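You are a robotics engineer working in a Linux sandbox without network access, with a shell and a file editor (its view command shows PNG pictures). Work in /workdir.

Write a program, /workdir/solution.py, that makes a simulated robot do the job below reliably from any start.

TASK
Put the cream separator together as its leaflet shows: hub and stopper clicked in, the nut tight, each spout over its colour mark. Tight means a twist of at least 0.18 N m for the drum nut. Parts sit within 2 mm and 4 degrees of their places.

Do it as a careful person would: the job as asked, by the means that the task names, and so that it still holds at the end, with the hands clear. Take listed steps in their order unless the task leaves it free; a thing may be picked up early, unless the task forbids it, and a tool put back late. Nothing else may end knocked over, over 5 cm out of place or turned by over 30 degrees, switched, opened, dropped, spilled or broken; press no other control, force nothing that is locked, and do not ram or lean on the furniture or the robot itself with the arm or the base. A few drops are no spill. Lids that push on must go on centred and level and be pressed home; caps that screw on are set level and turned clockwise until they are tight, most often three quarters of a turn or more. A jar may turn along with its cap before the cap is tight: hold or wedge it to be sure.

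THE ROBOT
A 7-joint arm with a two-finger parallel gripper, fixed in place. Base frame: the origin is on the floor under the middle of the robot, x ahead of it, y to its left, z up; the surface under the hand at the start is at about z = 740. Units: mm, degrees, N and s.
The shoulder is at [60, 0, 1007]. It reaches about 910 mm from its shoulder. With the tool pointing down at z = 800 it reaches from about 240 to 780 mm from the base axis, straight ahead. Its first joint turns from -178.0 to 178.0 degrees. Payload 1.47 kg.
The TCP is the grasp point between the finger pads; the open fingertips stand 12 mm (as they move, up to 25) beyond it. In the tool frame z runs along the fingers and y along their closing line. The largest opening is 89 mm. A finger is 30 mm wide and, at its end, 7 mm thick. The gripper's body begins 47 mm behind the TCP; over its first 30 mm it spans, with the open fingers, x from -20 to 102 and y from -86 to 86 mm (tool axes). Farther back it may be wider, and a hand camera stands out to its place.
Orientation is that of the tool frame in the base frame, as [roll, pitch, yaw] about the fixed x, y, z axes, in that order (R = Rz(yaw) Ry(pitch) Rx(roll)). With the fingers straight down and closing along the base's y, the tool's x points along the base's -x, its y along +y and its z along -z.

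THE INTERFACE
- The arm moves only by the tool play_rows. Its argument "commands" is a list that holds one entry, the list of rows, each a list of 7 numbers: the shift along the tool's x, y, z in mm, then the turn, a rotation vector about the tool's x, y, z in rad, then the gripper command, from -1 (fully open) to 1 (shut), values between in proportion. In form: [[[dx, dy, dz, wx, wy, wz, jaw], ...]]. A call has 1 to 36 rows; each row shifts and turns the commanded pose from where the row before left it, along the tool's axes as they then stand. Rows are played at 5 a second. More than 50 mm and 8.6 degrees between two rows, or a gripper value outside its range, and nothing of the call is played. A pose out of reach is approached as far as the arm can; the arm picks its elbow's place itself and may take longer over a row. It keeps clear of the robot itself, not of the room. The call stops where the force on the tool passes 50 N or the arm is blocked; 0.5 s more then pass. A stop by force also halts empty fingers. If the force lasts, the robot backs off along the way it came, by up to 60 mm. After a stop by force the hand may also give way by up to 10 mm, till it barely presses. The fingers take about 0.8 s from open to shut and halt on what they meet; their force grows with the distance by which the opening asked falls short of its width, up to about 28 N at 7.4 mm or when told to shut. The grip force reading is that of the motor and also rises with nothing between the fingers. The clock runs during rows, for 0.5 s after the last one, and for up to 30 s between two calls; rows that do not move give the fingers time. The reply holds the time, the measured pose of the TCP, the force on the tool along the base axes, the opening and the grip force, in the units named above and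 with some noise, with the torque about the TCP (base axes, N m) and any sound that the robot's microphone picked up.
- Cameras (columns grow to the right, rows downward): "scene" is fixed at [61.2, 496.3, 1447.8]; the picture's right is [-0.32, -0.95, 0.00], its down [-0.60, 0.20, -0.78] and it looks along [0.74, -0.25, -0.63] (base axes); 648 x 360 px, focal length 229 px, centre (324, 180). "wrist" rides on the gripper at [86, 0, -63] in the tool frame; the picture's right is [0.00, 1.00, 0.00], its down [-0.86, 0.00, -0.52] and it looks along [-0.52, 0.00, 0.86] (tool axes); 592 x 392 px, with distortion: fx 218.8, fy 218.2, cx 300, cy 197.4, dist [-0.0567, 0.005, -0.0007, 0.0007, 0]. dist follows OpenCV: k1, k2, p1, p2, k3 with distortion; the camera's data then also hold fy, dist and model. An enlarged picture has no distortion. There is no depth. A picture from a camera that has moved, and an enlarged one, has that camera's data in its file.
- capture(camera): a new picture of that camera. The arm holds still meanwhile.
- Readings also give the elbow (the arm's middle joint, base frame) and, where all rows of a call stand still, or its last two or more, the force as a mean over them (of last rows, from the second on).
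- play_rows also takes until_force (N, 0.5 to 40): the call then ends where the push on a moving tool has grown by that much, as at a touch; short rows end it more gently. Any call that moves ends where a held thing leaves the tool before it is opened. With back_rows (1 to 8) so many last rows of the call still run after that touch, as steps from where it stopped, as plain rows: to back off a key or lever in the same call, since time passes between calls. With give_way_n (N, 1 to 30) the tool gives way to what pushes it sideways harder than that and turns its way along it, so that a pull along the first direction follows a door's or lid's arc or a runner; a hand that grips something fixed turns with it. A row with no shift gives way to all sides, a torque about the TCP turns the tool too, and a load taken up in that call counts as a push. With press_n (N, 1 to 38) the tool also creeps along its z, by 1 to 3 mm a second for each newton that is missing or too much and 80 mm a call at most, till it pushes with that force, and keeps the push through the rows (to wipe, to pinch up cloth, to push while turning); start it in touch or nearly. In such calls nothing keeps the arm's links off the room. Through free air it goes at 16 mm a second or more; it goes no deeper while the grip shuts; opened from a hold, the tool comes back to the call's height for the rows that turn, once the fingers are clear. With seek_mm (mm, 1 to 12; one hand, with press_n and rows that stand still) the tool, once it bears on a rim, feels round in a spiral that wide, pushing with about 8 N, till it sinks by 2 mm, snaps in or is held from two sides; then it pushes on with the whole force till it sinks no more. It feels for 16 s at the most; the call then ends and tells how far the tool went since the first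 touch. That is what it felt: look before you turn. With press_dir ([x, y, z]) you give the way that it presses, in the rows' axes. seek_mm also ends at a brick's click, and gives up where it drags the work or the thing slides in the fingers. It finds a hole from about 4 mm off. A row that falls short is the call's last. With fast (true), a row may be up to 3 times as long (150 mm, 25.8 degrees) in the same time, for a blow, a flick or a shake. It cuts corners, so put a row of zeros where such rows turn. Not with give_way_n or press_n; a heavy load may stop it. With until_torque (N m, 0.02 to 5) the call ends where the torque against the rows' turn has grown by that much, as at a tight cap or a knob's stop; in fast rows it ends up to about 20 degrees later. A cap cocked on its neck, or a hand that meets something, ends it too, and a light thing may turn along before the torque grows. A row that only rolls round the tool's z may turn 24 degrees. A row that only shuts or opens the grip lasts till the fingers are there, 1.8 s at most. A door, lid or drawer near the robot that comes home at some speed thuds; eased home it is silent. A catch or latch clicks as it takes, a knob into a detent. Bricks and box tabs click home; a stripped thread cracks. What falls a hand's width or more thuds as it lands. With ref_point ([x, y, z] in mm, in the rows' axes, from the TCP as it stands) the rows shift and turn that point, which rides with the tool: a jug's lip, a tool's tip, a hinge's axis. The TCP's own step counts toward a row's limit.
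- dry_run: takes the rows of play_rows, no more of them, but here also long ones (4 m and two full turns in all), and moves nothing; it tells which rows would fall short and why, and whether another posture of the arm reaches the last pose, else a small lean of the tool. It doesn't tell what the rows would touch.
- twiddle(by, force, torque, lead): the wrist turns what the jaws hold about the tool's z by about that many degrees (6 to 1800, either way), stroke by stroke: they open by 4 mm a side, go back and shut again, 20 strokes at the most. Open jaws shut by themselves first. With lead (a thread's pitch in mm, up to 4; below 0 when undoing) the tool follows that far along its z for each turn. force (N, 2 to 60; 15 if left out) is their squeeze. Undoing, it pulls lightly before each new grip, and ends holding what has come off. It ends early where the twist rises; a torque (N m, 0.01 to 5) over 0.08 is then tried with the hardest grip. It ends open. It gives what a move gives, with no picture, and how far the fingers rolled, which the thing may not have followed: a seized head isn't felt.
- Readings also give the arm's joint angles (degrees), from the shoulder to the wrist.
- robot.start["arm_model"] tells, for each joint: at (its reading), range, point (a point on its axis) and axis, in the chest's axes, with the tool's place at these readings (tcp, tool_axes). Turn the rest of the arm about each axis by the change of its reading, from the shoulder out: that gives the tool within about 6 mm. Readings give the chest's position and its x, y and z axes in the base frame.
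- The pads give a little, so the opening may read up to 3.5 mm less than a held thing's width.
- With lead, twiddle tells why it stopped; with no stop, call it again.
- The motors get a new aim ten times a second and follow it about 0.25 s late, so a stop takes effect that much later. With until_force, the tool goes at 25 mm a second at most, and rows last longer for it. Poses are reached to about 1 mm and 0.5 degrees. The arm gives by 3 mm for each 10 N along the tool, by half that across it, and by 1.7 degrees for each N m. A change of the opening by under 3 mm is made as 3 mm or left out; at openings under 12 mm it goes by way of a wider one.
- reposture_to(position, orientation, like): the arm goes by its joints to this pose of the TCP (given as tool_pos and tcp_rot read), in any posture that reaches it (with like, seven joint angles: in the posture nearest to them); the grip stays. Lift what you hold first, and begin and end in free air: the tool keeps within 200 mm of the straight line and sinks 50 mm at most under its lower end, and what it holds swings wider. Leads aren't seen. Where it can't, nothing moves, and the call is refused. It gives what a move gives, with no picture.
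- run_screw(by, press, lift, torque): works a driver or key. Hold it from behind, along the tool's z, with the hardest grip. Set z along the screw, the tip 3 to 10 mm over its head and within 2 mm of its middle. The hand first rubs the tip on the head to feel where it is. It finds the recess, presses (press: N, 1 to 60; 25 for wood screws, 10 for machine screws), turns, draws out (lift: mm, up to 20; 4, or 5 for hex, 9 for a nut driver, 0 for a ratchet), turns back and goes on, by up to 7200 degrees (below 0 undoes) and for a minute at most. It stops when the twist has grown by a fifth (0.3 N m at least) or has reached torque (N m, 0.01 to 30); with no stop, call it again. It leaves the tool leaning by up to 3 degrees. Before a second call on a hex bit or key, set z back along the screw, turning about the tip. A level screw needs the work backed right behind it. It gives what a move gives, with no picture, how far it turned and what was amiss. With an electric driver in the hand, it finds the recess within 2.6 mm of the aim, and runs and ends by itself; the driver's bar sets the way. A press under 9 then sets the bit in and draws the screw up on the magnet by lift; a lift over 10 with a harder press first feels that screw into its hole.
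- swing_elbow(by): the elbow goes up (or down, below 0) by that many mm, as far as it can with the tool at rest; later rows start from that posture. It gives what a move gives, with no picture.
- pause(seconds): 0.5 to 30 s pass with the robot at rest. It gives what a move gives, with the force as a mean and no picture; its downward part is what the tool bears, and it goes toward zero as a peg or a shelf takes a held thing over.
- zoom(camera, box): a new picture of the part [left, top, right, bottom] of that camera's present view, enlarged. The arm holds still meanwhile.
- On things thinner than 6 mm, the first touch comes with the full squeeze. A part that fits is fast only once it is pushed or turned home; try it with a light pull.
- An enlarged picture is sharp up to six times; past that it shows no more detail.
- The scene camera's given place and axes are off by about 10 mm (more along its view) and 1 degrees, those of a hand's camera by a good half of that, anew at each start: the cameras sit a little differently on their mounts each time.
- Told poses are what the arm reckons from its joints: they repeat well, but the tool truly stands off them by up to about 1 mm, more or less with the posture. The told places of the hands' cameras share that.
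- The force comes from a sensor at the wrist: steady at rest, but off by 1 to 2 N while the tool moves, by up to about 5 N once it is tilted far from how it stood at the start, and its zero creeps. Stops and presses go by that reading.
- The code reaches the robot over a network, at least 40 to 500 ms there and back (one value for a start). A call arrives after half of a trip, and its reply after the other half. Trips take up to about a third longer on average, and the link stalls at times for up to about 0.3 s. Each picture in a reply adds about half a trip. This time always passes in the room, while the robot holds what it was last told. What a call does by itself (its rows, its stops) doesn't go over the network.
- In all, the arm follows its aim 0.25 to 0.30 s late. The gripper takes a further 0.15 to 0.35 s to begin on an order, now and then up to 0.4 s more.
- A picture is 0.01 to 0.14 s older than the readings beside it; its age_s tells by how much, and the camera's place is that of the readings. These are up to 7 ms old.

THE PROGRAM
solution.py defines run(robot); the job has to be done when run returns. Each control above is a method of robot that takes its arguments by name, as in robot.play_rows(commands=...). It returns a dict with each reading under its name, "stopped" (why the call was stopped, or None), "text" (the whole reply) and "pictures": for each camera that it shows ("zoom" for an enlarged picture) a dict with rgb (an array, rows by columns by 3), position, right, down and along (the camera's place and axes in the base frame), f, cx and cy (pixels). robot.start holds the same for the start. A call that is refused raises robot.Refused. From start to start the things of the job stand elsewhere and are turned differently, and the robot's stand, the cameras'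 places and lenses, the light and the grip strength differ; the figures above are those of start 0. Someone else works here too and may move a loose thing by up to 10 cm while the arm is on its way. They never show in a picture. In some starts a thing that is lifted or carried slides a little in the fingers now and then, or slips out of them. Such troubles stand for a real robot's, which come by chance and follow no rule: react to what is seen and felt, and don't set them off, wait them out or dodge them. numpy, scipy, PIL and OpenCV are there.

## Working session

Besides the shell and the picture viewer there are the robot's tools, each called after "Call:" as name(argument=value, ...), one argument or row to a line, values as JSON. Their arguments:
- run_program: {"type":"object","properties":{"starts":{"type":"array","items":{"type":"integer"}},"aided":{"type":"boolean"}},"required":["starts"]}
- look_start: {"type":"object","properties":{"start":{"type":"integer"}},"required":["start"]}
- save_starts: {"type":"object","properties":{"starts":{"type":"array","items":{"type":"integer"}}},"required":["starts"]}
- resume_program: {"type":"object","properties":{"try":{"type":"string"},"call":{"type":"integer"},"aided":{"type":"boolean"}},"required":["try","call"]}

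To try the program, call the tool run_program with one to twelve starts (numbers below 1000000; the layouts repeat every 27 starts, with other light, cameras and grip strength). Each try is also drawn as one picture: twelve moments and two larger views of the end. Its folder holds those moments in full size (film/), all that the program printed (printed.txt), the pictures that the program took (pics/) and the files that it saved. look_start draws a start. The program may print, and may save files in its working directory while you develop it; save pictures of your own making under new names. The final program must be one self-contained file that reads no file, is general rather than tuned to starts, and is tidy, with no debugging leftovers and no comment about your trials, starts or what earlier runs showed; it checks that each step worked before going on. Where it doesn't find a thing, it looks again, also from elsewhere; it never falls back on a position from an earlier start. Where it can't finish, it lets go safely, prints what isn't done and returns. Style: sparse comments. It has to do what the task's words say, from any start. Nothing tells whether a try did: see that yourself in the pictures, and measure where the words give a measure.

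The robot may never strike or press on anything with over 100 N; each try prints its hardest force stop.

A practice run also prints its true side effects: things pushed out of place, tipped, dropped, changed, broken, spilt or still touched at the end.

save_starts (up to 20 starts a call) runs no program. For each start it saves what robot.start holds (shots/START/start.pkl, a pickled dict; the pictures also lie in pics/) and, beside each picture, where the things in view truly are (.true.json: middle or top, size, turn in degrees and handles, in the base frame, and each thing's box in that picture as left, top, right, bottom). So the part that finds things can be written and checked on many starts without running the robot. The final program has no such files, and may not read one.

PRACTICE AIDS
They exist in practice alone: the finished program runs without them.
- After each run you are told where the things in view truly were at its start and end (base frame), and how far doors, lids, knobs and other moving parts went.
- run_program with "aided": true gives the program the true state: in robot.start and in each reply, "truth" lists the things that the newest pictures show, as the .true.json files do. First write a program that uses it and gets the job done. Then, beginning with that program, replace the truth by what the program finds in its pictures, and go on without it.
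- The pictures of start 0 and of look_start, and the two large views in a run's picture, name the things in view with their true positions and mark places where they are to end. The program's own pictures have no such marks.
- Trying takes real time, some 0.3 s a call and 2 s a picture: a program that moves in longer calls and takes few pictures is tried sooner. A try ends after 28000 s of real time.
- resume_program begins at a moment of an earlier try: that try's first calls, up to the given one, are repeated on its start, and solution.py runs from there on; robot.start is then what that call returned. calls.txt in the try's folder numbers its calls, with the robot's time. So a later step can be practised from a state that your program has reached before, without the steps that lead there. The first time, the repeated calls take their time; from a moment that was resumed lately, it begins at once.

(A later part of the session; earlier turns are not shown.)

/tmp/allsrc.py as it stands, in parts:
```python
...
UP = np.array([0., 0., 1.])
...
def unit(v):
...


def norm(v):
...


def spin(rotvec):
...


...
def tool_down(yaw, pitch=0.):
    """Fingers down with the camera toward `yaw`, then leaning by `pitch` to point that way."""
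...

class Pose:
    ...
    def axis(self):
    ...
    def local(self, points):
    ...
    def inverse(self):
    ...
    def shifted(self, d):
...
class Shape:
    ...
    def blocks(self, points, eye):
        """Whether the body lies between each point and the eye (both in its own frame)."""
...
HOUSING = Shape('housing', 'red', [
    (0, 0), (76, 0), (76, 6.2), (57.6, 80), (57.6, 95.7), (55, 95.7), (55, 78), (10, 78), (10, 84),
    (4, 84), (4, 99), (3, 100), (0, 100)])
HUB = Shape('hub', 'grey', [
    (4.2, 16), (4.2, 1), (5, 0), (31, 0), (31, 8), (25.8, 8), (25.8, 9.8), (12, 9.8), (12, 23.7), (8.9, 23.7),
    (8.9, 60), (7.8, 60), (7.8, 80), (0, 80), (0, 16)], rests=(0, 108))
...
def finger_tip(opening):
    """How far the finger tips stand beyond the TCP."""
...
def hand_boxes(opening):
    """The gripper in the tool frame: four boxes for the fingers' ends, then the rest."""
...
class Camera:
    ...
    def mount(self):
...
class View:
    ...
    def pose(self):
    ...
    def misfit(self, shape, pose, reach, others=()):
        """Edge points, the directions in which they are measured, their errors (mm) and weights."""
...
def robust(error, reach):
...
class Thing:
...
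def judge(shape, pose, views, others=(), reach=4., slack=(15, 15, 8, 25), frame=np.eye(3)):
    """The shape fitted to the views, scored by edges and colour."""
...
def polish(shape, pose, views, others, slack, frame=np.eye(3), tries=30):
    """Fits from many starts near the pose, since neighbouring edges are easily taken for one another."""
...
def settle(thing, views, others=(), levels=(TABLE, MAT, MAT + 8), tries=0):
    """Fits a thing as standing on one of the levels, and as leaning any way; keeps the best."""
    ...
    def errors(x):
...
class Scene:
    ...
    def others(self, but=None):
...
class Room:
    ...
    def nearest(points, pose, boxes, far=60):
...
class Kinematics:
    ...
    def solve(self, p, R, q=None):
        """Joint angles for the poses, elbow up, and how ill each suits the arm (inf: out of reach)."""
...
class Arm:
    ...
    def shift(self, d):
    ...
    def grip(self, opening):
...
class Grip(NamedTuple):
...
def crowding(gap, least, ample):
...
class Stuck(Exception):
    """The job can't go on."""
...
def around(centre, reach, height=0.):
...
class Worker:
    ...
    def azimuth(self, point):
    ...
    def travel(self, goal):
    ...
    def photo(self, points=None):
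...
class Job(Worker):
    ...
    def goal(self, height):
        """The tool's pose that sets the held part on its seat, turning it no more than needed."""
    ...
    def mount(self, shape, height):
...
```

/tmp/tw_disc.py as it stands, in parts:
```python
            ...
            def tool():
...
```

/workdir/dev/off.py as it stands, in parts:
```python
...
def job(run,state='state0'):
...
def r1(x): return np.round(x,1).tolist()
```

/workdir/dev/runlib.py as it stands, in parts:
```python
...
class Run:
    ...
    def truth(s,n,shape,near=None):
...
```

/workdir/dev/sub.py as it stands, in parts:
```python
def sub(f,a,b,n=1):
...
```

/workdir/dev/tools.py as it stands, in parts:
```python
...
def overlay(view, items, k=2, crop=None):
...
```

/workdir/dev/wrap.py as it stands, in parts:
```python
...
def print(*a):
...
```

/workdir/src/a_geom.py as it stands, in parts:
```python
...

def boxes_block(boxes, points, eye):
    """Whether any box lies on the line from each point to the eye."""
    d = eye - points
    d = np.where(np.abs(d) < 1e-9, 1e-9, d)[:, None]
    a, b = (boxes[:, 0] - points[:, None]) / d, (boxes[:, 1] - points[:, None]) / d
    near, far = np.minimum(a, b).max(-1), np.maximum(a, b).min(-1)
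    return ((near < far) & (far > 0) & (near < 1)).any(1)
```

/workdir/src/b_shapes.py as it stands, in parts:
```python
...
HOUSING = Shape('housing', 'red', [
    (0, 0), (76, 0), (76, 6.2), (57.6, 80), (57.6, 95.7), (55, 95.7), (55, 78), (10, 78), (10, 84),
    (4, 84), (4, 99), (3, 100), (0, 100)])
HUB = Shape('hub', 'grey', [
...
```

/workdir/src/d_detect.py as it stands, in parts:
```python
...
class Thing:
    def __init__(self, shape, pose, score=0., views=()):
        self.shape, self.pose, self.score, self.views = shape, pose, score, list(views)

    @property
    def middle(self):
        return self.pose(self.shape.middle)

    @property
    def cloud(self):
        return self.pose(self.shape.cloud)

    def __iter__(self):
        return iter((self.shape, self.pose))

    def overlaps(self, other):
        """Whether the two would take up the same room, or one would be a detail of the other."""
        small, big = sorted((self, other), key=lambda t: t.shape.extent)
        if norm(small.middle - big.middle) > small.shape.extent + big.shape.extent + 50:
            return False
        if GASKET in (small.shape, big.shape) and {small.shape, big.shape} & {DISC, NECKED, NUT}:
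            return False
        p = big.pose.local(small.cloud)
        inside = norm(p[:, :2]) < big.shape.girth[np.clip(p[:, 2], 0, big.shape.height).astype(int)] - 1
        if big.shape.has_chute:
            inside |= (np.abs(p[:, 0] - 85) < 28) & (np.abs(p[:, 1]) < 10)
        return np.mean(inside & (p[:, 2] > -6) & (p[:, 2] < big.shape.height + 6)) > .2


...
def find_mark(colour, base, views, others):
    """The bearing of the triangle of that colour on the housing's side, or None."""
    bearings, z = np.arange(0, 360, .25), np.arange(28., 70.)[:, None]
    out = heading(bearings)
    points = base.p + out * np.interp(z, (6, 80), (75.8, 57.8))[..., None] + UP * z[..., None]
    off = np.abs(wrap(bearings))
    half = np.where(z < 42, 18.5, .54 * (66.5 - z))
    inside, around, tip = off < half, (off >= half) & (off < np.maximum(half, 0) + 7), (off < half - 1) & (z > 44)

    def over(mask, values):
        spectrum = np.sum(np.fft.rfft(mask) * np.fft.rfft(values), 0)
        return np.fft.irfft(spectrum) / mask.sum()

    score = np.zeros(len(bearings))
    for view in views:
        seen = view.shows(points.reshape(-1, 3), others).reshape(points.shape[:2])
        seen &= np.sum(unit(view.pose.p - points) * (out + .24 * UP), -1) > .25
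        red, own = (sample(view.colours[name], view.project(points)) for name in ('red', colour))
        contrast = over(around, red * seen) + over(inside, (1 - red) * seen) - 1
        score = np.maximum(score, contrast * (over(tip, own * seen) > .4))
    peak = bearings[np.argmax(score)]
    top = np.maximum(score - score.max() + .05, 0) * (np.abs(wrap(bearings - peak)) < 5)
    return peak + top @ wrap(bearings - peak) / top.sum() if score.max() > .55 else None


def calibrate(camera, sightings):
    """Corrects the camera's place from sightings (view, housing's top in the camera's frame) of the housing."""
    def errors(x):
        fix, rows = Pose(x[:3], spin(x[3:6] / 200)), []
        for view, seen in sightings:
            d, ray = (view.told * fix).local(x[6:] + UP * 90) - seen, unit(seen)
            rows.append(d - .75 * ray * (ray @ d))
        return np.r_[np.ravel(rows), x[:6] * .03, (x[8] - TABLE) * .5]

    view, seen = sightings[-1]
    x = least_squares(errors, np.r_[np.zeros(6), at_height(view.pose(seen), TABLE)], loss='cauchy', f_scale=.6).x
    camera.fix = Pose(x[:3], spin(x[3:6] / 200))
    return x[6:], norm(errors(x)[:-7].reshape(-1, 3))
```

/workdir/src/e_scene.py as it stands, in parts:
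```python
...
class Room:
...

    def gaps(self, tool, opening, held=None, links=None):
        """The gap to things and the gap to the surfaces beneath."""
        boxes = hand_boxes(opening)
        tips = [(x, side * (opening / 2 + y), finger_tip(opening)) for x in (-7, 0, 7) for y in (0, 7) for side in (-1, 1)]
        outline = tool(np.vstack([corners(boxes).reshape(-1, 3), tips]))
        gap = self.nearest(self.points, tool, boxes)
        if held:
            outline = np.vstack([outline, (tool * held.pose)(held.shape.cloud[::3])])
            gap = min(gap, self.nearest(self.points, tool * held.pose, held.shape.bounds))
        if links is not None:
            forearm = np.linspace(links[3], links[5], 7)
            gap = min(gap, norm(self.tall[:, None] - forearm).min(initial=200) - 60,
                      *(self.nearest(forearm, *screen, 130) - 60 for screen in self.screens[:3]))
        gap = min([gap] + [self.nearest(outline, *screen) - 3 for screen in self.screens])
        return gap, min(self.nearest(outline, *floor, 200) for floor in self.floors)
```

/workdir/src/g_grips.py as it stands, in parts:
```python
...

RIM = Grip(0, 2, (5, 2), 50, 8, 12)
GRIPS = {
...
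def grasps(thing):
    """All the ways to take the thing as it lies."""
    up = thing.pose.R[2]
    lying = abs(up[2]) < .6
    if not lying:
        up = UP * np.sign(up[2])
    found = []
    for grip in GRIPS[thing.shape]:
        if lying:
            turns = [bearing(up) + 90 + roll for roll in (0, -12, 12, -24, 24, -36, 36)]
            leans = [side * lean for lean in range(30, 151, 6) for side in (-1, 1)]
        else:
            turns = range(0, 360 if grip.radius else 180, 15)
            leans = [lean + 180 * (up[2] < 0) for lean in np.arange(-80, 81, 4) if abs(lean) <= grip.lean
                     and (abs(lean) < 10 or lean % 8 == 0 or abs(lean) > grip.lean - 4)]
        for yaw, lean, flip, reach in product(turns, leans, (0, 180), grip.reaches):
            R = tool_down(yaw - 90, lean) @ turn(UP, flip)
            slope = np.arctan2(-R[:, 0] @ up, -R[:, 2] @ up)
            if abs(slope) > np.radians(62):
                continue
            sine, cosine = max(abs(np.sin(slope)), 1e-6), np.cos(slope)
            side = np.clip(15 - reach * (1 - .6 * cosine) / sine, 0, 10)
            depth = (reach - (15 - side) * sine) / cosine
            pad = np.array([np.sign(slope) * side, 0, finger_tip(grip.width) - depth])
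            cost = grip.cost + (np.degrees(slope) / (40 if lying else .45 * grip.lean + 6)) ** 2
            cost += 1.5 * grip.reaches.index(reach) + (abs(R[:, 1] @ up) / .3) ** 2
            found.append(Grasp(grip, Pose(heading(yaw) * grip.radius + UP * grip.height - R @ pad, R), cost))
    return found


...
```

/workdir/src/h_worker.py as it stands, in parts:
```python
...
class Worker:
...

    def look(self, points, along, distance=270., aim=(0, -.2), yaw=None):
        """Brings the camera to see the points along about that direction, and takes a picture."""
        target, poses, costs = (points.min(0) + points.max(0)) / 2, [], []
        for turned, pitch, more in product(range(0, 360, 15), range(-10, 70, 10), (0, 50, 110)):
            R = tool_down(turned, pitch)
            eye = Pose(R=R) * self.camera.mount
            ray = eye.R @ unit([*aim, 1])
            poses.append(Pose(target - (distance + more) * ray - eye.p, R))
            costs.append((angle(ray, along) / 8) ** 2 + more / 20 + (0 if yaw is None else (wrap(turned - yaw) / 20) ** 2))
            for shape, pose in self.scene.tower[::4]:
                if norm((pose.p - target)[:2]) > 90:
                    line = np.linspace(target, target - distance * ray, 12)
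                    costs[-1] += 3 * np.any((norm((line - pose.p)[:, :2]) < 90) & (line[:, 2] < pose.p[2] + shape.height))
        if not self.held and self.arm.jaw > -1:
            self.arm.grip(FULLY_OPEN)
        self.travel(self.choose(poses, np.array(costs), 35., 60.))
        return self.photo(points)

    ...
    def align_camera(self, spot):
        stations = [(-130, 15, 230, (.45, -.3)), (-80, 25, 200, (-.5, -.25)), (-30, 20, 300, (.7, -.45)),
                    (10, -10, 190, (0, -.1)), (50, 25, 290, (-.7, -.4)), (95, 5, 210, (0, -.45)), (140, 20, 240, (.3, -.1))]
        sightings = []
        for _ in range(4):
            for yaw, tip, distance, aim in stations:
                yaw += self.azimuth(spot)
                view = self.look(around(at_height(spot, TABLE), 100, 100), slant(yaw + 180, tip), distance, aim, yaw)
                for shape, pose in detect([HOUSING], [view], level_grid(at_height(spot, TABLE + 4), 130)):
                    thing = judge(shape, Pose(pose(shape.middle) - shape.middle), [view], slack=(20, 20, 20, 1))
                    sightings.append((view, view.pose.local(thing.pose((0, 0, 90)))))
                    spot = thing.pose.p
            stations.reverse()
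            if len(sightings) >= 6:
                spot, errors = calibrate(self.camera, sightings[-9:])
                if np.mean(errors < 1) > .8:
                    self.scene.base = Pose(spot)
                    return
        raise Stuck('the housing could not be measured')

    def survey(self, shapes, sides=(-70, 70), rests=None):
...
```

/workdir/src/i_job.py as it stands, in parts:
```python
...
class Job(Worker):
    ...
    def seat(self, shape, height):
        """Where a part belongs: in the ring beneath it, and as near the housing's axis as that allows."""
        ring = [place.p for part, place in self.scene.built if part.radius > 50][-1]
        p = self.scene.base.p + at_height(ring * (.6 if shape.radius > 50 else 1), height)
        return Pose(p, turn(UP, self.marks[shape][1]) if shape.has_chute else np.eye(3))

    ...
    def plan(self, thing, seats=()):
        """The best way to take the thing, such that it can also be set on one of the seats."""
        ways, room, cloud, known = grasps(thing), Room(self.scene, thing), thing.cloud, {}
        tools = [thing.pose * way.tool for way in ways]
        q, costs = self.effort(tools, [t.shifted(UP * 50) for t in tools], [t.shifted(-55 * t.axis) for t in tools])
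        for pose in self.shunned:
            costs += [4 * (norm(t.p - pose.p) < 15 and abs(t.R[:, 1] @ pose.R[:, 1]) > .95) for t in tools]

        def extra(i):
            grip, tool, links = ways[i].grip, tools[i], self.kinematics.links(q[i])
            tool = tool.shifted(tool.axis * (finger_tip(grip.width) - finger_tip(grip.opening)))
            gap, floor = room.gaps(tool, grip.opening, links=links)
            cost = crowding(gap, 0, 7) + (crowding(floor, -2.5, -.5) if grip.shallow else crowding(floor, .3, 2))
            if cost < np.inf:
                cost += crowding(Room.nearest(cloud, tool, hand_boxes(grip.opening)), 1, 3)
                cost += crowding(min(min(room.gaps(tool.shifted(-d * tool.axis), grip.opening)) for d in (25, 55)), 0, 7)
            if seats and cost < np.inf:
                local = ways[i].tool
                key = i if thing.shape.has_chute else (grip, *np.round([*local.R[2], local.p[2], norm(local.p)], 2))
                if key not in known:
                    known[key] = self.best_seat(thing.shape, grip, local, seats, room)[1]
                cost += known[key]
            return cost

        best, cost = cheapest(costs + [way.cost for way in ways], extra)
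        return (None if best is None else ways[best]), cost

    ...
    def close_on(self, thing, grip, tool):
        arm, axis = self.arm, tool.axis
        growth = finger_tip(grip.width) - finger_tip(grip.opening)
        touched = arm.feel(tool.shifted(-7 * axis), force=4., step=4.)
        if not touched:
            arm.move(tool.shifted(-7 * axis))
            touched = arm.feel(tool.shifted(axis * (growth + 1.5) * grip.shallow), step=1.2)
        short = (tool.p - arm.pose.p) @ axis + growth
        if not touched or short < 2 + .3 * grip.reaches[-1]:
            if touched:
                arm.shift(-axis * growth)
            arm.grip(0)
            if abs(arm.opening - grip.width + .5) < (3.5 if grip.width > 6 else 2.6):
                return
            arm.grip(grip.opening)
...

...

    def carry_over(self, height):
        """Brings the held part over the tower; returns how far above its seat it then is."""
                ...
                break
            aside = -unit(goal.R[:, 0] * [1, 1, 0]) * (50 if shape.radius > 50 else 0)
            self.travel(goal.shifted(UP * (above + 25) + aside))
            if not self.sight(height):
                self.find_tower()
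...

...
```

```bash
cd /workdir; cat /tmp/cal.py; echo ------; cat /tmp/tw_cal.py; echo ------; cat dev/wrap.py; echo -----; cat dev/off.py dev/runlib.py; cat dev/lg dev/sm; ls runs
```

```text
from off import *
def bundle(cam,views,base,shape=HOUSING,scale=False,reaches=(3,2,1.2,.8,.6,.6)):
    base=base.copy(); k_=0
    for reach in reaches:
        H=np.diag([.01]*3+[1e3*.3]*3+[0,0,.5]); g=np.zeros(9)
        for v in views:
            p,d,e,w,c=v.misfit(shape,Pose(base),reach); eye=v.pose
            J=np.c_[-d@eye.R,-np.cross(p-eye.p,d)@eye.R,d]
            k=w*c*robust(e,reach*1.2); k*=30/(k.sum()+10)
            H+=J.T@(J*k[:,None]); g+=J.T@(k*e)
        x=np.linalg.solve(H,g); cam.fix=cam.fix*Pose(x[:3],spin(x[3:6])); base+=x[6:]
    return base
def show(cam): return '%s %s'%(np.round(cam.fix.p,1),np.round(np.degrees(rotvec(cam.fix.R)),2))
if __name__=='__main__':
  for s in (20,1,3,5):
    r=Run(f'037_start{s}'); ns=sorted(r.pics); V=[r[n] for n in ns]; f0=r.cam.fix
    near,mid,far=V[-16:-9],V[-9:-2],V[-23:-16]; b0=near[0].tool.p-UP*125
    print(s,'first',show(r.cam))
    for name,vs in(('far',far),('near+mid',near+mid),('all',near+mid+far),('far+near4',far+near[::2]),('far+near3',far+near[1::2])):
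        r.cam.fix=f0; b=bundle(r.cam,vs,b0); tcp=(r.cam.told*r.cam.fix).local([0,0,20])-r.cam.told.local([0,0,20])
        print('  ',name.ljust(10),show(r.cam),'tcp',np.round(tcp,2),'base',r1(b))
        if name=='all':
            print('     per view',[r1(fit([(HOUSING,Pose())],Pose(b),[v],1.,(3,3,3,.01,.01))[0].p-b) for v in vs[::2]])
------
def tweak(j):
    def go():
        j.get_bearings(); a=j.arm; b=j.scene.base.p; az=j.azimuth(b); log('first',DEV.n)
        j.scene.unknown_top=TABLE+60
        ys=list(range(-135,136,45))
        for z in (125,230):
            for y in ys:
                j.travel(Pose(b+UP*z,tool_down(az+y))); j.photo(around(b+UP*90,62) if z<200 else around(b,80,96))
            ys.reverse()
        for w in (0,50):
            a.grip(w); j.photo(a.pose(np.array([[0,-w/2-15,25],[0,w/2+15,25],[15,0,-10],[-15,0,30]])))
    j.assemble=go
------


# ================= development wrapper (not part of the final program)
import pickle, time, traceback
NAMES={'separator housing':HOUSING,'rubber gasket':GASKET,'cone disc':DISC,'long necked disc':NECKED,'drum hood':HOOD,'skim milk spout':SKIM,'cream spout':CREAM,'float chamber':CHAMBER,'hollow float':FLOAT,'milk bowl':BOWL,'drum nut':NUT,'drum hub':HUB,'milk stopper':STOPPER}
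class DEV: t0=time.time(); truth=[]; time=0; n=0; job=None; pics=[]
import builtins
def log(*a):
    with open('log.txt','a') as f: builtins.print('[%4.0f|%3d]'%(DEV.time,DEV.n),*a,file=f)
def print(*a):
    log('!!',*a)
    if not a[0].startswith(('Trying','Laying')): builtins.print(a[0][:90])
def r1(x): return np.round(x,1).tolist()
class Spy:
    def __init__(s,robot): s._r=robot
    def __getattr__(s,k):
        f=getattr(s._r,k)
        if k in('start','Refused'): return f
        def g(**kw):
            d=f(**kw); DEV.n+=1
            if d.get('truth') and k=='zoom': DEV.truth=d['truth']
            DEV.time=d.get('time_s',DEV.time)
            extra=[l for l in d['text'].split('\n') if l.startswith(('heard','fingers rolled','strokes'))]
            if extra or (d.get('stopped') and not('until_force' in kw and 'changed by as much' in d['stopped'])): log('     .',k,DEV.n,(d.get('stopped') or '')[:70],extra,d.get('tool_pos'),'F',d.get('wrist_force'),'w',d.get('grip_width'))
            if k=='zoom': DEV.pics.append((DEV.n,d['pictures']['zoom'],DEV.job.arm.opening,d.get('truth')))
            return d
        return g
def terr(shape,pose):
    c=[]
    for t in DEV.truth:
        if NAMES.get(t['name']) is shape:
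            m=np.array(t['centre'])-(27.5*heading(t['yaw']-90) if shape.has_chute else 0); c.append((norm(pose(shape.middle)-m),pose(shape.middle)-m,t))
    if not c: return 'no truth'
    _,d,t=min(c,key=lambda x:x[0])
    return 'err %s tilt %.1f/%d'%(r1(d),pose.tilt,t['tilt'])+(' yaw %.1f'%wrap(bearing(pose.R[:,0])-t['yaw']+90) if shape.has_chute else '')
def draw(view,items,name):
    im=np.ascontiguousarray(cv2.resize(np.clip(view.rgb,0,255).astype(np.uint8)[...,::-1],None,fx=1.5,fy=1.5,interpolation=cv2.INTER_CUBIC)); items=[tuple(i) for i in items]
    for k,(sh,po) in enumerate(items):
        p,uv,n,w=view.outline(sh,po,items[:k]+items[k+1:])
        for (u,v),ww in zip(uv,w): cv2.circle(im,(int(((u+.5)*1.5-.5)*16),int(((v+.5)*1.5-.5)*16)),16,(255,0,255) if ww>.55 else (255,255,0),-1,cv2.LINE_AA,4)
    cv2.imwrite('o%03d_%s.jpg'%(DEV.n,name.replace(' ','_')),im)
def hook(name,cls=Job):
    def deco(after):
        f=getattr(cls,name)
        def g(self,*a,**k):
            r=f(self,*a,**k)
            try: after(self,r,*a,**k)
            except Exception: log(traceback.format_exc())
            return r
        setattr(cls,name,g)
    return deco
@hook('align_camera')
def _(j,r,*a): log('camera',r1(j.camera.fix.p),r1(np.degrees(rotvec(j.camera.fix.R))),'base',r1(j.scene.base.p),terr(HOUSING,j.scene.base))
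@hook('survey')
def _(j,views,*a):
    T={}
    for n,p,w,tr in DEV.pics[-len(views):]:
        for t in tr or []: T[t['name'],tuple(t['centre'])]=t
    DEV.truth=list(T.values())
    log('survey; boards',[(r1(b.p[:2]),r1(bearing(b.R[:,0]))) for b in j.scene.boards],'screens',[r1(b.local(s[0].p)[:2]) for b,s in zip(j.scene.boards+j.scene.boards[1:],j.scene.screens)])
    save(j,'state0.pkl')
    for t in j.scene.loose: log('   ',t.shape.name,r1(t.middle),'%.2f'%t.score,terr(*t))
@hook('search')
def _(j,r,shapes,*a): log('search',[s.name for s in shapes],[(t.shape.name,r1(t.middle),'%.2f'%t.score,terr(*t)) for t in r])
@hook('plan')
def _(j,r,thing,seats=()):
    w,c=r
    if w is None: return log('  plan',thing.shape.name,None)
    T=thing.pose*w.tool; log('  plan',thing.shape.name,'cost %.1f'%c,'w',w.grip.width,'lean %.0f'%angle(w.tool.axis,-UP),'tool tilt %.0f'%angle(T.axis,-UP),r1(T.p),'q',np.degrees(j.kinematics.reach([T])[0][0]).round().astype(int).tolist())
_settle=settle
def settle(*a,**k):
    DEV.settled=_settle(*a,**k); return DEV.settled
_confirm=Job.confirm
def confirm(j,thing):
    try:
        r=_confirm(j,thing); log('  confirm',thing.shape.name,'moved %.1f'%r,'%.2f'%DEV.settled.score,terr(*thing)); draw(thing.views[0],[thing]+j.scene.others(thing)+j.scene.pegs,'see_'+thing.shape.name); return r
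    except Mishap:
        log('  confirm FAILED %.2f'%DEV.settled.score,terr(*DEV.settled)); draw(DEV.settled.views[0],[DEV.settled],'miss_'+thing.shape.name); raise
Job.confirm=confirm
@hook('close_on')
def _(j,r,thing,grip,tool): log('  gripped w',j.arm.opening,'short %.1f'%((tool.p-j.arm.pose.p)@tool.axis),'q',np.degrees(j.arm.joints).round().astype(int).tolist())
_polish=polish
def polish(*a,**k):
    DEV.best=_polish(*a,**k); return DEV.best
_sight=Job.sight_held
def sight_held(j,view):
    old=j.held.pose; r=_sight(j,view); sh,po=j.held
    log('  held %.2f'%DEV.best.score,'shift',r1(po(sh.middle)-old(sh.middle)),'turn %.1f'%angle(po.axis,old.axis),terr(sh,view.tool*po)); DEV.hv=view; return r
Job.sight_held=sight_held
DEV.moves=[]
for _n in('move','feel'):
    def _w(f,_n=_n):
        def g(arm,*poses,**k):
            a=arm.pose; r=f(arm,*poses,**k)
            if poses: DEV.moves.append((DEV.n,_n,a.p,a.R,poses[-1].p,poses[-1].R,arm.pose.p,arm.pose.R,arm.force,arm.stopped))
            return r
        return g
    setattr(Arm,_n,_w(getattr(Arm,_n)))
_fit=fit
def fit(*a,**k):
    DEV.fitted=_fit(*a,**k); return DEV.fitted
@hook('place_tower')
def _(j,r,views,*a,**k):
    log('  tower',r,'%.2f'%DEV.fitted[1],r1(j.scene.base.p),terr(HOUSING,j.scene.base))
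    if views: draw(views[-1],j.scene.others()+list(k.get('others',())),'tower')
@hook('lower')
def _(j,r,h,*a): log('  lowered',r,[r1(m[6]-j.goal(h).p) for m in DEV.moves if m[1]=='feel' and m[0]>DEV.sighted],'F',r1(j.arm.force),'w',j.arm.opening)
@hook('sight')
def _(j,r,*a): DEV.sighted=DEV.n
@hook('inspect')
def _(j,r,shape,h):
    t,ok=r; log('  inspect',ok,'%.2f'%t.score,r1(t.pose.p-j.scene.base.p-UP*h),terr(*t),'views',len(t.views)); draw(t.views[-1],[t],'inspect_'+shape.name)
@hook('centre_gasket')
def _(j,r,*a): log('  pinched')
@hook('lay_down')
def _(j,r,*a): log('  laid',r1(j.scene.loose[-1].middle))
@hook('touch')
def _(j,r,pose,level): log('  touch',level,'%+.1f'%r)
@hook('mark')
def _(j,r,shape):
    h=[t for t in DEV.truth if t['name']=='separator housing']; log('  mark %.1f'%r,'rel %.1f'%wrap(r-h[0]['yaw']+90) if h else '')
@hook('holds_twist')
def _(j,r): log('  twist',r)
SHAPES={v.name:v for v in NAMES.values()}
def save(j,name=None):
    s=j.scene; P=lambda p:(p.p,p.R); st=j.start
    pickle.dump(dict(start={k:v for k,v in st.items()},fix=P(j.camera.fix),boards=[P(b) for b in s.boards],borders=[P(b) for b in s.borders],screens=[(P(a),b) for a,b in s.screens],base=P(s.base),
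        built=[(a.name,P(b)) for a,b in s.built],loose=[(t.shape.name,P(t.pose),t.score) for t in s.loose],marks={k.name:(P(v[0]),v[1]) for k,v in j.marks.items()}),open(name or 'state%d.pkl'%DEV.n,'wb'))
def restore(j,d):
    s=j.scene; j.camera.fix=Pose(*d['fix']); s.boards=[Pose(*b) for b in d['boards']]; s.borders=[Pose(*b) for b in d['borders']]; s.screens=[(Pose(*a),b) for a,b in d['screens']]
    s.base=Pose(*d['base']); s.built=[(SHAPES[a],Pose(*b)) for a,b in d['built']]; s.loose=[Thing(SHAPES[a],Pose(*b),c) for a,b,c in d['loose']]; s.unknown_top=None
    j.marks={SHAPES[k]:(Pose(*v[0]),v[1]) for k,v in d['marks'].items()}; j.steps=STEPS[len(s.built)-1:]
@hook('mount')
def _(j,r,shape,h): log('== MOUNTED',shape.name,h,'call',DEV.n); save(j)
_run=run
def run(robot):
    init=Job.__init__
    def init2(j,r):
        DEV.job=j
        if 'RESUME' in globals():
            d=pickle.load(open(RESUME,'rb')); now=r.start; r.start=d['start']; init(j,r); j.arm.note(now); j.arm.jaw=1-2*j.arm.opening/88.8; restore(j,d); j.get_bearings=lambda:None
            j.survey=lambda *a,**k:j.__dict__.pop('survey')
        else: init(j,r)
        j.start=r.start
        if 'tweak' in globals(): tweak(j)
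    Job.__init__=init2
    try: _run(Spy(robot))
    except Exception: log(traceback.format_exc()); builtins.print('CRASH')
    finally:
        Job.__init__=init
        j=DEV.job; pickle.dump(dict(moves=DEV.moves,pics=DEV.pics,start=j.start,fix=(j.camera.fix.p,j.camera.fix.R)),open('pics.pkl','wb')); log('end, real %.0f s'%(time.time()-DEV.t0))
-----
import sys; sys.path.insert(0,'/workdir/dev')
from runlib import *
SHAPES={v.name:v for v in NAMES.values()}
class Fake:
    def __init__(s,st): s.start=st
def job(run,state='state0'):
    d=pickle.load(open(glob.glob(f'/workdir/runs/{run}*')[0]+f'/{state}.pkl','rb')); j=Job(Fake(d['start']))
    s=j.scene; j.camera.fix=Pose(*d['fix']); s.boards=[Pose(*b) for b in d['boards']]; s.borders=[Pose(*b) for b in d['borders']]; s.screens=[(Pose(*a),b) for a,b in d['screens']]
    s.base=Pose(*d['base']); s.built=[(SHAPES[a],Pose(*b)) for a,b in d['built']]; s.loose=[Thing(SHAPES[a],Pose(*b),c) for a,b,c in d['loose']]; s.unknown_top=None
    j.marks={SHAPES[k]:(Pose(*v[0]),v[1]) for k,v in d['marks'].items()}; j.steps=STEPS[len(s.built)-1:]
    put(j,Pose(at_height(s.base.p,1000),tool_down(j.azimuth(s.base.p)))); return j
def put(j,pose): j.arm.pose=j.arm.aim=pose; j.arm.joints=j.kinematics.reach([pose])[0][0]
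def r1(x): return np.round(x,1).tolist()
import sys; sys.path.insert(0,'/workdir/dev')
from tools import *
NAMES={'separator housing':HOUSING,'rubber gasket':GASKET,'cone disc':DISC,'long necked disc':NECKED,'drum hood':HOOD,'skim milk spout':SKIM,'cream spout':CREAM,'float chamber':CHAMBER,'hollow float':FLOAT,'milk bowl':BOWL,'drum nut':NUT,'drum hub':HUB,'milk stopper':STOPPER}
class Run:
    def __init__(s,name):
        s.dir=glob.glob(f'/workdir/runs/{name}*')[0]; s.d=d=pickle.load(open(s.dir+'/pics.pkl','rb'))
        s.cam=Camera(d['start']); s.cam.fix=Pose(*d['fix']); s.pics={n:(p,w,t) for n,p,w,t in d['pics']}; s.cache={}
    def __getitem__(s,n):
        if n not in s.cache: s.cache[n]=View(s.pics[n][0],s.cam,s.pics[n][1])
        return s.cache[n]
    def truth(s,n,shape,near=None):
        c=[t for t in s.pics[n][2] or [] if NAMES.get(t['name']) is shape]
        if not c: return None
        if near is not None: c.sort(key=lambda t:norm(np.array(t['centre'])-near))
        t=c[0]; m=np.array(t['centre'],float)-(27.5*heading(t['yaw']-90) if shape.has_chute else 0)
        R=turn(UP,t['yaw']-90); return Thing(shape,Pose(m-R@shape.middle,R),t['tilt'])
def refine(build,x0,obs,slack=(5,5,5,3,3),rounds=4,prior=.05):
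    """obs: list of [view,pose,others]; build(x)->Shape"""
    x=np.array(x0,float)
    for it in range(rounds):
        sh=build(x); sc=[]
        for o in obs:
            o[1],s=fit([(sh,Pose())],o[1],[o[0]],2. if it==0 else 1.,slack,o[2] if len(o)>2 else ()); sc.append(s)
        H=np.eye(len(x))*prior; g=-prior*(x-x0)
        for o in obs:
            v,po=o[:2]; sh=build(x); p,d,e,w,c=v.misfit(sh,po,1.,o[2] if len(o)>2 else ()); k=w*c*robust(e,1.2); J=[]
            if len(p)<12: continue
            for i in range(len(x)):
                y=x.copy(); y[i]+=.02; s2=build(y); q=po(s2.edges(po.local(v.pose.p))[0]); j=np.argmin(norm(p[:,None]-q[None]),1); dd=q[j]-p
                J.append(np.where(norm(dd)<.1,np.sum(dd*d,1)/.02,0))
            J=np.array(J).T; A=np.c_[d,np.cross(p-po.p,d)]; AA=A.T@(A*k[:,None])+np.diag(np.r_[1/np.square(slack[:3]),1/np.radians([slack[3],slack[3],slack[4]])**2])*.1
            B=J.T@(A*k[:,None]); H+=J.T@(J*k[:,None])-B@np.linalg.solve(AA,B.T); g+=J.T@(k*e)-B@np.linalg.solve(AA,A.T@(k*e))
        x=x+np.linalg.solve(H,g); print(x.round(2),'sd',(.3/np.sqrt(np.diag(H))).round(2),'score %.3f'%np.mean(sc))
    return x
def refine_all(sh,obs,slack=(3,3,1.,2,1),rounds=4):
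    rs=sorted(set(sh.a[:,0])-{0}); zs=sorted(set(sh.a[:,1])-{0,sh.height}); x0=np.array(rs+zs)
    def build(x):
        R=dict(zip(rs,x[:len(rs)])); Z=dict(zip(zs,x[len(rs):]))
        return Shape(sh.name,sh.colour,[(R.get(r,r),Z.get(z,z)) for r,z in sh.a],sh.bars.tolist(),sh.bar_frame)
    import io,contextlib
    b=io.StringIO()
    with contextlib.redirect_stdout(b): x=refine(build,x0,obs,slack,rounds,prior=1.)
    L=b.getvalue().split('score '); print(sh.name,len(obs),L[1][:5],L[-1][:5],' '.join('%s%g%+.2f'%('r' if i<len(rs) else 'z',a,d) for i,(a,d) in enumerate(zip(x0,x-x0)) if abs(d)>.08))
    return build(x)
def joint(build,x0,views,reaches=(5,4,3,2,1.5,1,1),others=lambda v:[]):
    x=np.array(x0,float)
    for reach in reaches:
        items=build(x); alts=[]
        for i in range(len(x)):
            y=x.copy(); y[i]+=.01; alts.append(build(y))
        H=np.eye(len(x))*.02; g=np.zeros(len(x))
        for v in views:
            for k,(sh,po) in enumerate(items):
                p,d,e,w,c=v.misfit(sh,po,reach,items[:k]+items[k+1:]+others(v))
                if len(p)<3: continue
                kk=w*c*robust(e,reach*1.2); J=[]
                for alt in alts:
                    s2,p2=alt[k]; q=p2(s2.edges(p2.local(v.pose.p))[0]); dd=q[np.argmin(norm(p[:,None]-q[None]),1)]-p
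                    J.append(np.where(norm(dd)<.1,np.sum(dd*d,1)/.01,0))
                J=np.array(J).T; H+=J.T@(J*kk[:,None]); g+=J.T@(kk*e)
        x=x+np.linalg.solve(H,g)
    print(x.round(1).tolist(),'sd',(.5/np.sqrt(np.diag(H))).round(1).tolist()); return x
#!/bin/bash
# lg RUN [from] [to]: log lines between calls
awk -F'[][|]' -v a=${2:-0} -v b=${3:-99999} '!/^\[/ || ($3+0>=a && $3+0<=b)' /workdir/runs/$1*/log.txt | sed 's/ q \[.*//; s/^\[ *[0-9]*| */[/; s/, /,/g; s/  */ /g' | cut -c1-${W:-140}
#!/bin/bash
# sm RUN...: troubles only
for r in "$@"; do for d in /workdir/runs/$r*; do echo "## $(basename $d) mounted $(grep -c MOUNTED $d/log.txt)"; grep -E '!!|FAILED|False|None|laid|pinched|search|Error|end, real|left the|thud|crack|passed|blocked' $d/log.txt | sed 's/^\[ *[0-9]*| */[/; s/, /,/g; s/  */ /g' | cut -c1-${W:-130} | head -${N:-25}; done; done
002_start1
004_start0
005_start0
006_start0
007_start0
008_start2
009_start2
010_start2
011_start2
012_start4
012_start7
012_start9
013_start13
014_start20
015_start20
016_start20
017_start20
018_start20
019_start20
020_start20
021_start20
022_start20
023_start20
024_start20
025_start0
025_start11
025_start13
026_start1
026_start10
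026_start12
026_start14
026_start2
026_start3
026_start4
026_start5
026_start6
026_start7
026_start8
026_start9
027_start20
028_start20
029_start20
030_start20
031_start1
031_start20
032_start20
033_start20
034_start1
034_start20
034_start3
035_start20
036_start20
037_start1
037_start20
037_start3
037_start5
```

```bash
cd /workdir; cat dev/sub.py; cat > /tmp/e.py <<'EOF'
from sub import sub
sub('b','''    (0, 0), (76, 0), (76, 6.2), (57.6, 80), (57.6, 95.7), (55, 95.7), (55, 78), (10, 78), (10, 84),
    (4, 84), (4, 99), (3, 100), (0, 100)])''','''    (0, 0), (76, 0), (76, 10), (57.15, 81), (57.15, 96), (54.5, 96), (54.5, 78.2), (10, 78.2), (10, 84.3),
    (3.9, 84.3), (3.9, 99.2), (3.05, 100.2), (0, 100.2)])''')
sub('d','np.interp(z, (6, 80), (75.8, 57.8))','np.interp(z, (10, 81), (76, 57.2))')
sub('d','''    return x[6:], norm(errors(x)[:-7].reshape(-1, 3))
''','''    return x[6:], norm(errors(x)[:-7].reshape(-1, 3))


def refine_camera(camera, views, base):
    """Corrects the camera's place further by the housing's edges in all the views; returns the housing's place."""
    for reach in (3, 2, 1.2, .8, .6, .6):
        H, g = np.diag([.01] * 3 + [300] * 3 + [0, 0, .5]), np.zeros(9)
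        for view in views:
            p, d, error, w, clarity = view.misfit(HOUSING, Pose(base), reach)
            eye, k = view.pose, w * clarity * robust(error, 1.2 * reach)
            J = np.c_[-d @ eye.R, -np.cross(p - eye.p, d) @ eye.R, d]
            k *= 30 / (k.sum() + 10)
            H, g = H + J.T @ (J * k[:, None]), g + J.T @ (k * error)
        x = np.linalg.solve(H, g)
        camera.fix, base = camera.fix * Pose(x[:3], spin(x[3:6])), base + x[6:]
    return base
''')
sub('h','''                if np.mean(errors < 1) > .8:
                    self.scene.base = Pose(spot)
                    return
        raise Stuck('the housing could not be measured')
''','''                far = [view for (view, _), error in zip(sightings[-9:], errors) if error < 1.5]
                if len(far) > .8 * len(errors) and self.align_closely(spot, far):
                    return
        raise Stuck('the housing could not be measured')

    def align_closely(self, spot, far):
        """Adds views from as near as the work is done; tells whether the housing stood still for them."""
        near = []
        for yaw in (-135, -45, 45, 135)[::1 if self.arm.joints[6] > 0 else -1]:
            self.travel(Pose(spot + UP * 130, tool_down(self.azimuth(spot) + yaw)))
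            near.append(self.photo(around(spot + UP * 90, 62)))
        self.scene.base = Pose(refine_camera(self.camera, far + near, spot))
        return all(judge(HOUSING, self.scene.base, [view], (), 1., (.2, .2, .2, .1)).score > .25 for view in near)
''')
sub('a','''def boxes_block(''','''def height_over(points, boxes):
    """How far each point keeps above the boxes, or from them where it is beside them."""
    p = points[..., None, :]
    beside = norm(np.maximum(np.maximum(boxes[:, 0] - p, p - boxes[:, 1])[..., :2], 0)) - 2
    over = p[..., 2] - boxes[:, 1, 2]
    return np.where(beside < 0, over, np.hypot(beside, np.maximum(over, 0))).min(-1)


def boxes_block(''')
sub('e','''    def gaps(self, tool''','''    def clearance(self, points):
        return min(height_over(pose.local(points), boxes).min() for pose, boxes in self.floors)

    def gaps(self, tool''')
sub('e','''        tips = [(x, side * (opening / 2 + y), finger_tip(opening)) for x in (-7, 0, 7) for y in (0, 7) for side in (-1, 1)]
''','''        tips = [(x, side * (opening / 2 + y), finger_tip(opening))
                for x, y, side in product(range(-10, 11, 5), (0, 7), (-1, 1))]
''')
sub('e',"min(self.nearest(outline, *floor, 200) for floor in self.floors)","self.clearance(outline)")
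sub('g','RIM = Grip(0, 2, (5, 2), 50, 8, 12)','RIM = Grip(0, 2, (6, 4, 2), 50, 8, 12)')
sub('g','''            depth = (reach - (15 - side) * sine) / cosine
''','''            depth = (reach - (15 - side) * sine) / cosine
            if grip.shallow:
                side, depth = 0, reach
''')
sub('i',"crowding(floor, -2.5, -.5) if grip.shallow","crowding(floor - sunk, -1.6, -.3) if grip.shallow")
sub('i','''        tools = [thing.pose * way.tool for way in ways]
''','''        sunk = height_over_floor(thing)
        tools = [thing.pose * way.tool for way in ways]
'''.replace('height_over_floor(thing)','room.clearance(cloud) * (room.clearance(cloud) < 2.5)'))
sub('i','''            if touched:
                arm.shift(-axis * growth)''','''            if touched and not grip.shallow:
                arm.shift(-axis * growth)''')
sub('i','''            aside = -unit(goal.R[:, 0] * [1, 1, 0]) * (50 if shape.radius > 50 else 0)
            self.travel(goal.shifted(UP * (above + 25) + aside))
''','''            self.travel(self.viewpoint(goal.shifted(UP * (above + 25))))
''')
sub('i','''    def carry_over(self, height):''','''    def viewpoint(self, over):
        """A pose near the one over the tower from which the hand and its load do not hide the tower's rim."""
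        shape, place = self.scene.ring
        rim = around(self.scene.base(place((0, 0, shape.height))), shape.girth[-2])
        back = -unit(self.camera.mount.R[:, 1] @ over.R.T * [-1, -1, 0])
        poses = [over.shifted(back * d) for d in range(0, 151, 25)]
        costs = [12 * (1 - self.in_sight(pose, rim)) ** 2 + norm(pose.p - over.p) / 40 for pose in poses]
        return poses[np.argmin(costs + .3 * np.minimum(self.kinematics.reach(poses)[1], 99))]

    def carry_over(self, height):''')
sub('i','''        ring = [place.p for part, place in self.scene.built if part.radius > 50][-1]
''','''        ring = self.scene.ring[1].p
''')
sub('e','''    @property
    def top(self):''','''    @property
    def ring(self):
        """The uppermost of the tower's wide parts."""
        return [(shape, place) for shape, place in self.built if shape.radius > 50][-1]

    @property
    def top(self):''')
sub('h','''    def look(self, points''','''    def in_sight(self, tool, points):
        """The share of the points that the camera would see from that pose of the tool."""
        eye, load = tool * self.camera.mount, tool * self.held.pose
        x, y, z = eye.local(points).T
        hidden = boxes_block(hand_boxes(self.arm.opening)[:13], tool.local(points), self.camera.mount.p)
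        hidden |= self.held.shape.blocks(load.local(points), load.local(eye.p))
        return np.mean((np.abs(x) < 1.1 * z) & (np.abs(y) < .8 * z) & ~hidden)

    def look(self, points''')
EOF
./py /tmp/e.py; dev/lg 034_start3 | head -70
```

```text
def sub(f,a,b,n=1):
    f={'a':'a_geom','b':'b_shapes','c':'c_vision','d':'d_detect','e':'e_scene','f':'f_arm','g':'g_grips','h':'h_worker','i':'i_job','j':'j_check','w':'../dev/wrap'}.get(f,f)
    f='/workdir/src/'+f+'.py'
    s=open(f).read(); assert s.count(a)==n,(f,a,s.count(a)); open(f,'w').write(s.replace(a,b))
[26] camera [-4.0,-1.0,-4.2] [-0.4,-0.1,0.1] base [421.4,379.4,739.5] err [0.4,-1.6,-0.5] tilt 0.0/0
[63] tower True 0.21 [421.3,379.1,739.5] err [0.3,-1.9,-0.5] tilt 0.0/0
[63] survey; boards [([204.3,557.6],-46.6),([602.3,150.3],-43.8)] screens [[2.2,256.9],[0.9,299.6],[323.0,-5.7]]
[63] skim milk spout [465.3,151.0,771.0] 0.79 err [-0.3,-2.1,-0.0] tilt 0.0/0 yaw -0.5
[63] cream spout [572.9,43.6,771.0] 0.77 err [0.1,-1.6,-0.0] tilt 0.0/0 yaw -0.5
[63] milk bowl [665.3,289.1,783.0] 0.67 err [0.3,-1.9,0.0] tilt 0.0/0
[63] float chamber [277.9,725.4,764.6] 0.74 err [0.9,-1.6,-0.4] tilt 9.5/10
[63] hood [341.8,638.7,777.0] 0.67 err [0.8,-1.3,0.0] tilt 0.0/0
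[63] hub [397.2,574.7,763.6] 0.63 err [1.2,-1.3,-0.4] tilt 115.0/115
[63] stopper [702.9,148.8,759.5] 0.65 no truth
[63] cone disc [285.4,456.7,767.0] 0.71 err [0.4,-1.3,0.0] tilt 0.0/0
[63] long necked disc [250.8,595.0,762.0] 0.66 err [0.8,-1.0,0.0] tilt 0.0/0
[63] float [822.2,172.1,755.3] 0.68 err [0.2,-1.9,-0.7] tilt 20.4/22
[63] cone disc [2.4,545.7,759.0] 0.64 err [0.4,-0.3,-0.0] tilt 0.0/0
[63] gasket [153.7,450.4,760.0] 0.56 err [0.7,-0.6,-0.0] tilt 0.0/0
[63] cone disc [144.2,650.9,759.0] 0.57 err [1.2,-1.1,-0.0] tilt 0.0/0
[63] cone disc [195.2,539.3,759.0] 0.50 err [1.2,-0.7,-0.0] tilt 0.0/0
[63] nut [234.1,320.6,745.1] 0.54 err [-0.9,-2.4,-0.9] tilt 11.7/0
[63] cone disc [25.4,627.7,758.4] 0.40 err [-0.6,0.7,1.4] tilt 14.5/20
[63] plan hub None
[63] plan hub cost 2.1 w 16 lean 126 tool tilt 11 [411.8,591.0,770.1]
[67] confirm hub moved 0.4 0.67 err [1.1,-1.3,-0.4] tilt 115.1/115
[71] gripped w 17.3 short -0.5
[73] held 0.60 shift [-4.7,-0.0,2.2] turn 6.2 err [-2.4,-4.9,-2.9] tilt 121.3/115
[73] !! Stopped: there is no room to lay down the hub. Not put on: hub,gasket,cone disc,cone disc,cone disc,cone disc,cone disc,long necked 
[74] held 0.45 shift [-2.3,0.1,1.0] turn 4.2 err [-3.8,-6.5,-4.3] tilt 117.1/115
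[74] !! Laying down: there is no room to lay down the hub.
[75] held 0.59 shift [-0.7,0.1,0.4] turn 1.6 err [-4.0,-7.1,-4.8] tilt 118.4/115
[75] !! Laying down: there is no room to lay down the hub.
[76] held 0.55 shift [-0.2,0.2,0.1] turn 3.1 err [-4.1,-7.3,-4.9] tilt 115.4/115
[76] !! Laying down: there is no room to lay down the hub.
[77] end,real 227 s
```

```bash
cd /workdir; cat > /tmp/e.py <<'EOF'
from sub import sub
sub('i',"back = -unit(self.camera.mount.R[:, 1] @ over.R.T * [-1, -1, 0])","back = unit(over.R @ self.camera.mount.R[:, 1] * [1, 1, 0])")
EOF
./py /tmp/e.py; cat dev/tools.py; ls runs/034_start3 runs/034_start3/pics | head -40; cat > /tmp/a.py <<'EOF'
from off import *
r=Run('034_start3'); print(sorted(r.pics)[-8:])
j=job('034_start3'); hub=[t for t in j.scene.loose if t.shape is HUB][0]
ims=[]
for n in (67,73):
    v=r[n]; ims.append(np.clip(v.rgb,0,255).astype(np.uint8)[...,::-1])
cv2.imwrite('/tmp/m.png',np.hstack(ims))
EOF
./py /tmp/a.py
```

```text
import sys, pickle, glob, time
import numpy as np, cv2
def load_src():
    g={}
    code=''.join(open(f).read() for f in sorted(glob.glob('/workdir/src/*.py')))
    open('/tmp/allsrc.py','w').write(code)
    exec(compile(code,'/tmp/allsrc.py','exec'),g); return g
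G=load_src(); globals().update({k:v for k,v in G.items() if not k.startswith('__')})
def start(s): return pickle.load(open(f'/workdir/shots/{s}/start.pkl','rb'))
def overlay(view, items, k=2, crop=None):
    im=cv2.resize(np.clip(view.rgb,0,255).astype(np.uint8)[...,::-1],None,fx=k,fy=k,interpolation=cv2.INTER_CUBIC)
    al=[]
    for sh,po in items:
        p,uv,n,w=view.outline(sh,po)
        al.append(uv)
        for (u,v),ww in zip(uv,w):
            cv2.circle(im,(int(((u+.5)*k-.5)*16),int(((v+.5)*k-.5)*16)),14,(255,0,255) if ww>.55 else (255,255,0),-1,cv2.LINE_AA,4)
    if crop and len(np.vstack(al)):
        uv=np.vstack(al)*k; c=(uv.min(0)+uv.max(0))/2; h=max((uv.max(0)-uv.min(0)).max()*.6,10)
        M=np.array([[crop/2/h,0,crop/2-c[0]*crop/2/h],[0,crop/2/h,crop/2-c[1]*crop/2/h]])
        im=cv2.warpAffine(im,M,(crop,crop),flags=cv2.INTER_LINEAR)
    return im
def grid(ims,cols,out='/tmp/m.png',labels=None):
    h=max(i.shape[0] for i in ims); w=max(i.shape[1] for i in ims); rows=(len(ims)+cols-1)//cols
    M=np.zeros((rows*h,cols*w,3),np.uint8)
    for k,i in enumerate(ims):
        y,x=k//cols*h,k%cols*w; M[y:y+i.shape[0],x:x+i.shape[1]]=i
        if labels: cv2.putText(M,str(labels[k]),(x+3,y+13),0,0.45,(0,255,255),1)
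    cv2.imwrite(out,M)
runs/034_start3:
calls.txt
film
film.png
log.txt
o063_tower.jpg
o067_see_hub.jpg
pics
pics.pkl
printed.txt
solution.py
state0.pkl

runs/034_start3/pics:
000_scene.json
000_scene.png
000_wrist.json
000_wrist.png
002_zoom.json
002_zoom.png
005_zoom.json
005_zoom.png
007_zoom.json
007_zoom.png
009_zoom.json
009_zoom.png
012_zoom.json
012_zoom.png
015_zoom.json
015_zoom.png
018_zoom.json
018_zoom.png
021_zoom.json
021_zoom.png
023_zoom.json
023_zoom.png
027_zoom.json
027_zoom.png
030_zoom.json
030_zoom.png
[59, 61, 63, 67, 73, 74, 75, 76]
```

View /tmp/m.png

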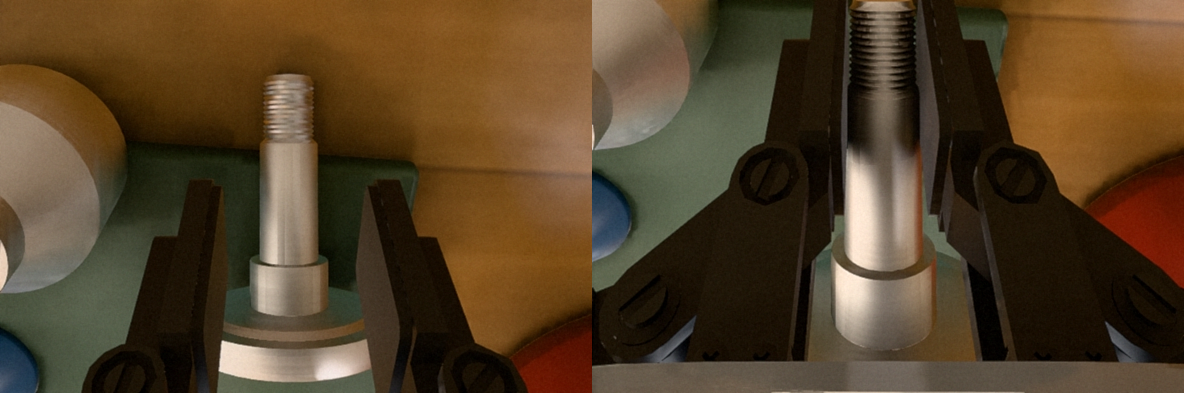

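```bash
cd /workdir; cat > /tmp/a.py <<'EOF'
from off import *
r=Run('034_start3')
j=job('034_start3'); hub=[t for t in j.scene.loose if t.shape is HUB][0]
now=settle(hub,[r[67]],j.scene.others(hub),(),16); print(now.score,now.pose.tilt, r1(now.middle), r.truth(67,HUB).middle)
mv=[m for m in r.d['moves'] if 67<=m[0]<=73]
for m in mv: print(m[0],m[1],r1(m[6]))
T=Pose(mv[-1][6],mv[-1][7]); held=T.inverse()*now.pose; print('held',r1(held.p),held.axis.round(2))
v=r[73]; p0=v.tool*held; print('prior err',r1(p0(HUB.middle)-r.truth(73,HUB).middle))
b=polish(HUB,p0,[v],[],(6,.4,6,8),v.tool.R); print(b.score,r1(b.middle-r.truth(73,HUB).middle),b.pose.tilt)
c=judge(HUB,p0,[v],[],2.,(1,.4,1,2),v.tool.R); print(c.score,r1(c.middle-r.truth(73,HUB).middle),c.pose.tilt)
cv2.imwrite('/tmp/m.png',np.hstack([overlay(v,[(HUB,p)],2)[:,350:850] for p in (p0,c.pose,b.pose)]))
print(v.f,v.centre)
EOF
./py /tmp/a.py
```

```text
0.76292425 115.74007836803547 [397.1, 574.7, 763.8] [396. 576. 764.]
68 feel [410.4, 590.8, 776.8]
69 move [410.4, 590.7, 777.1]
70 feel [412.0, 592.0, 769.6]
held [-55.6, 0.5, -22.6] [0.8 0.  0.6]
prior err [0.8, -2.2, 0.5]
0.559978 [-1.9, -5.3, -2.7] 120.88161583546008
0.09439705 [0.9, -2.1, 0.3] 115.72351979987208
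498.1 [270.9 -84.3]
```

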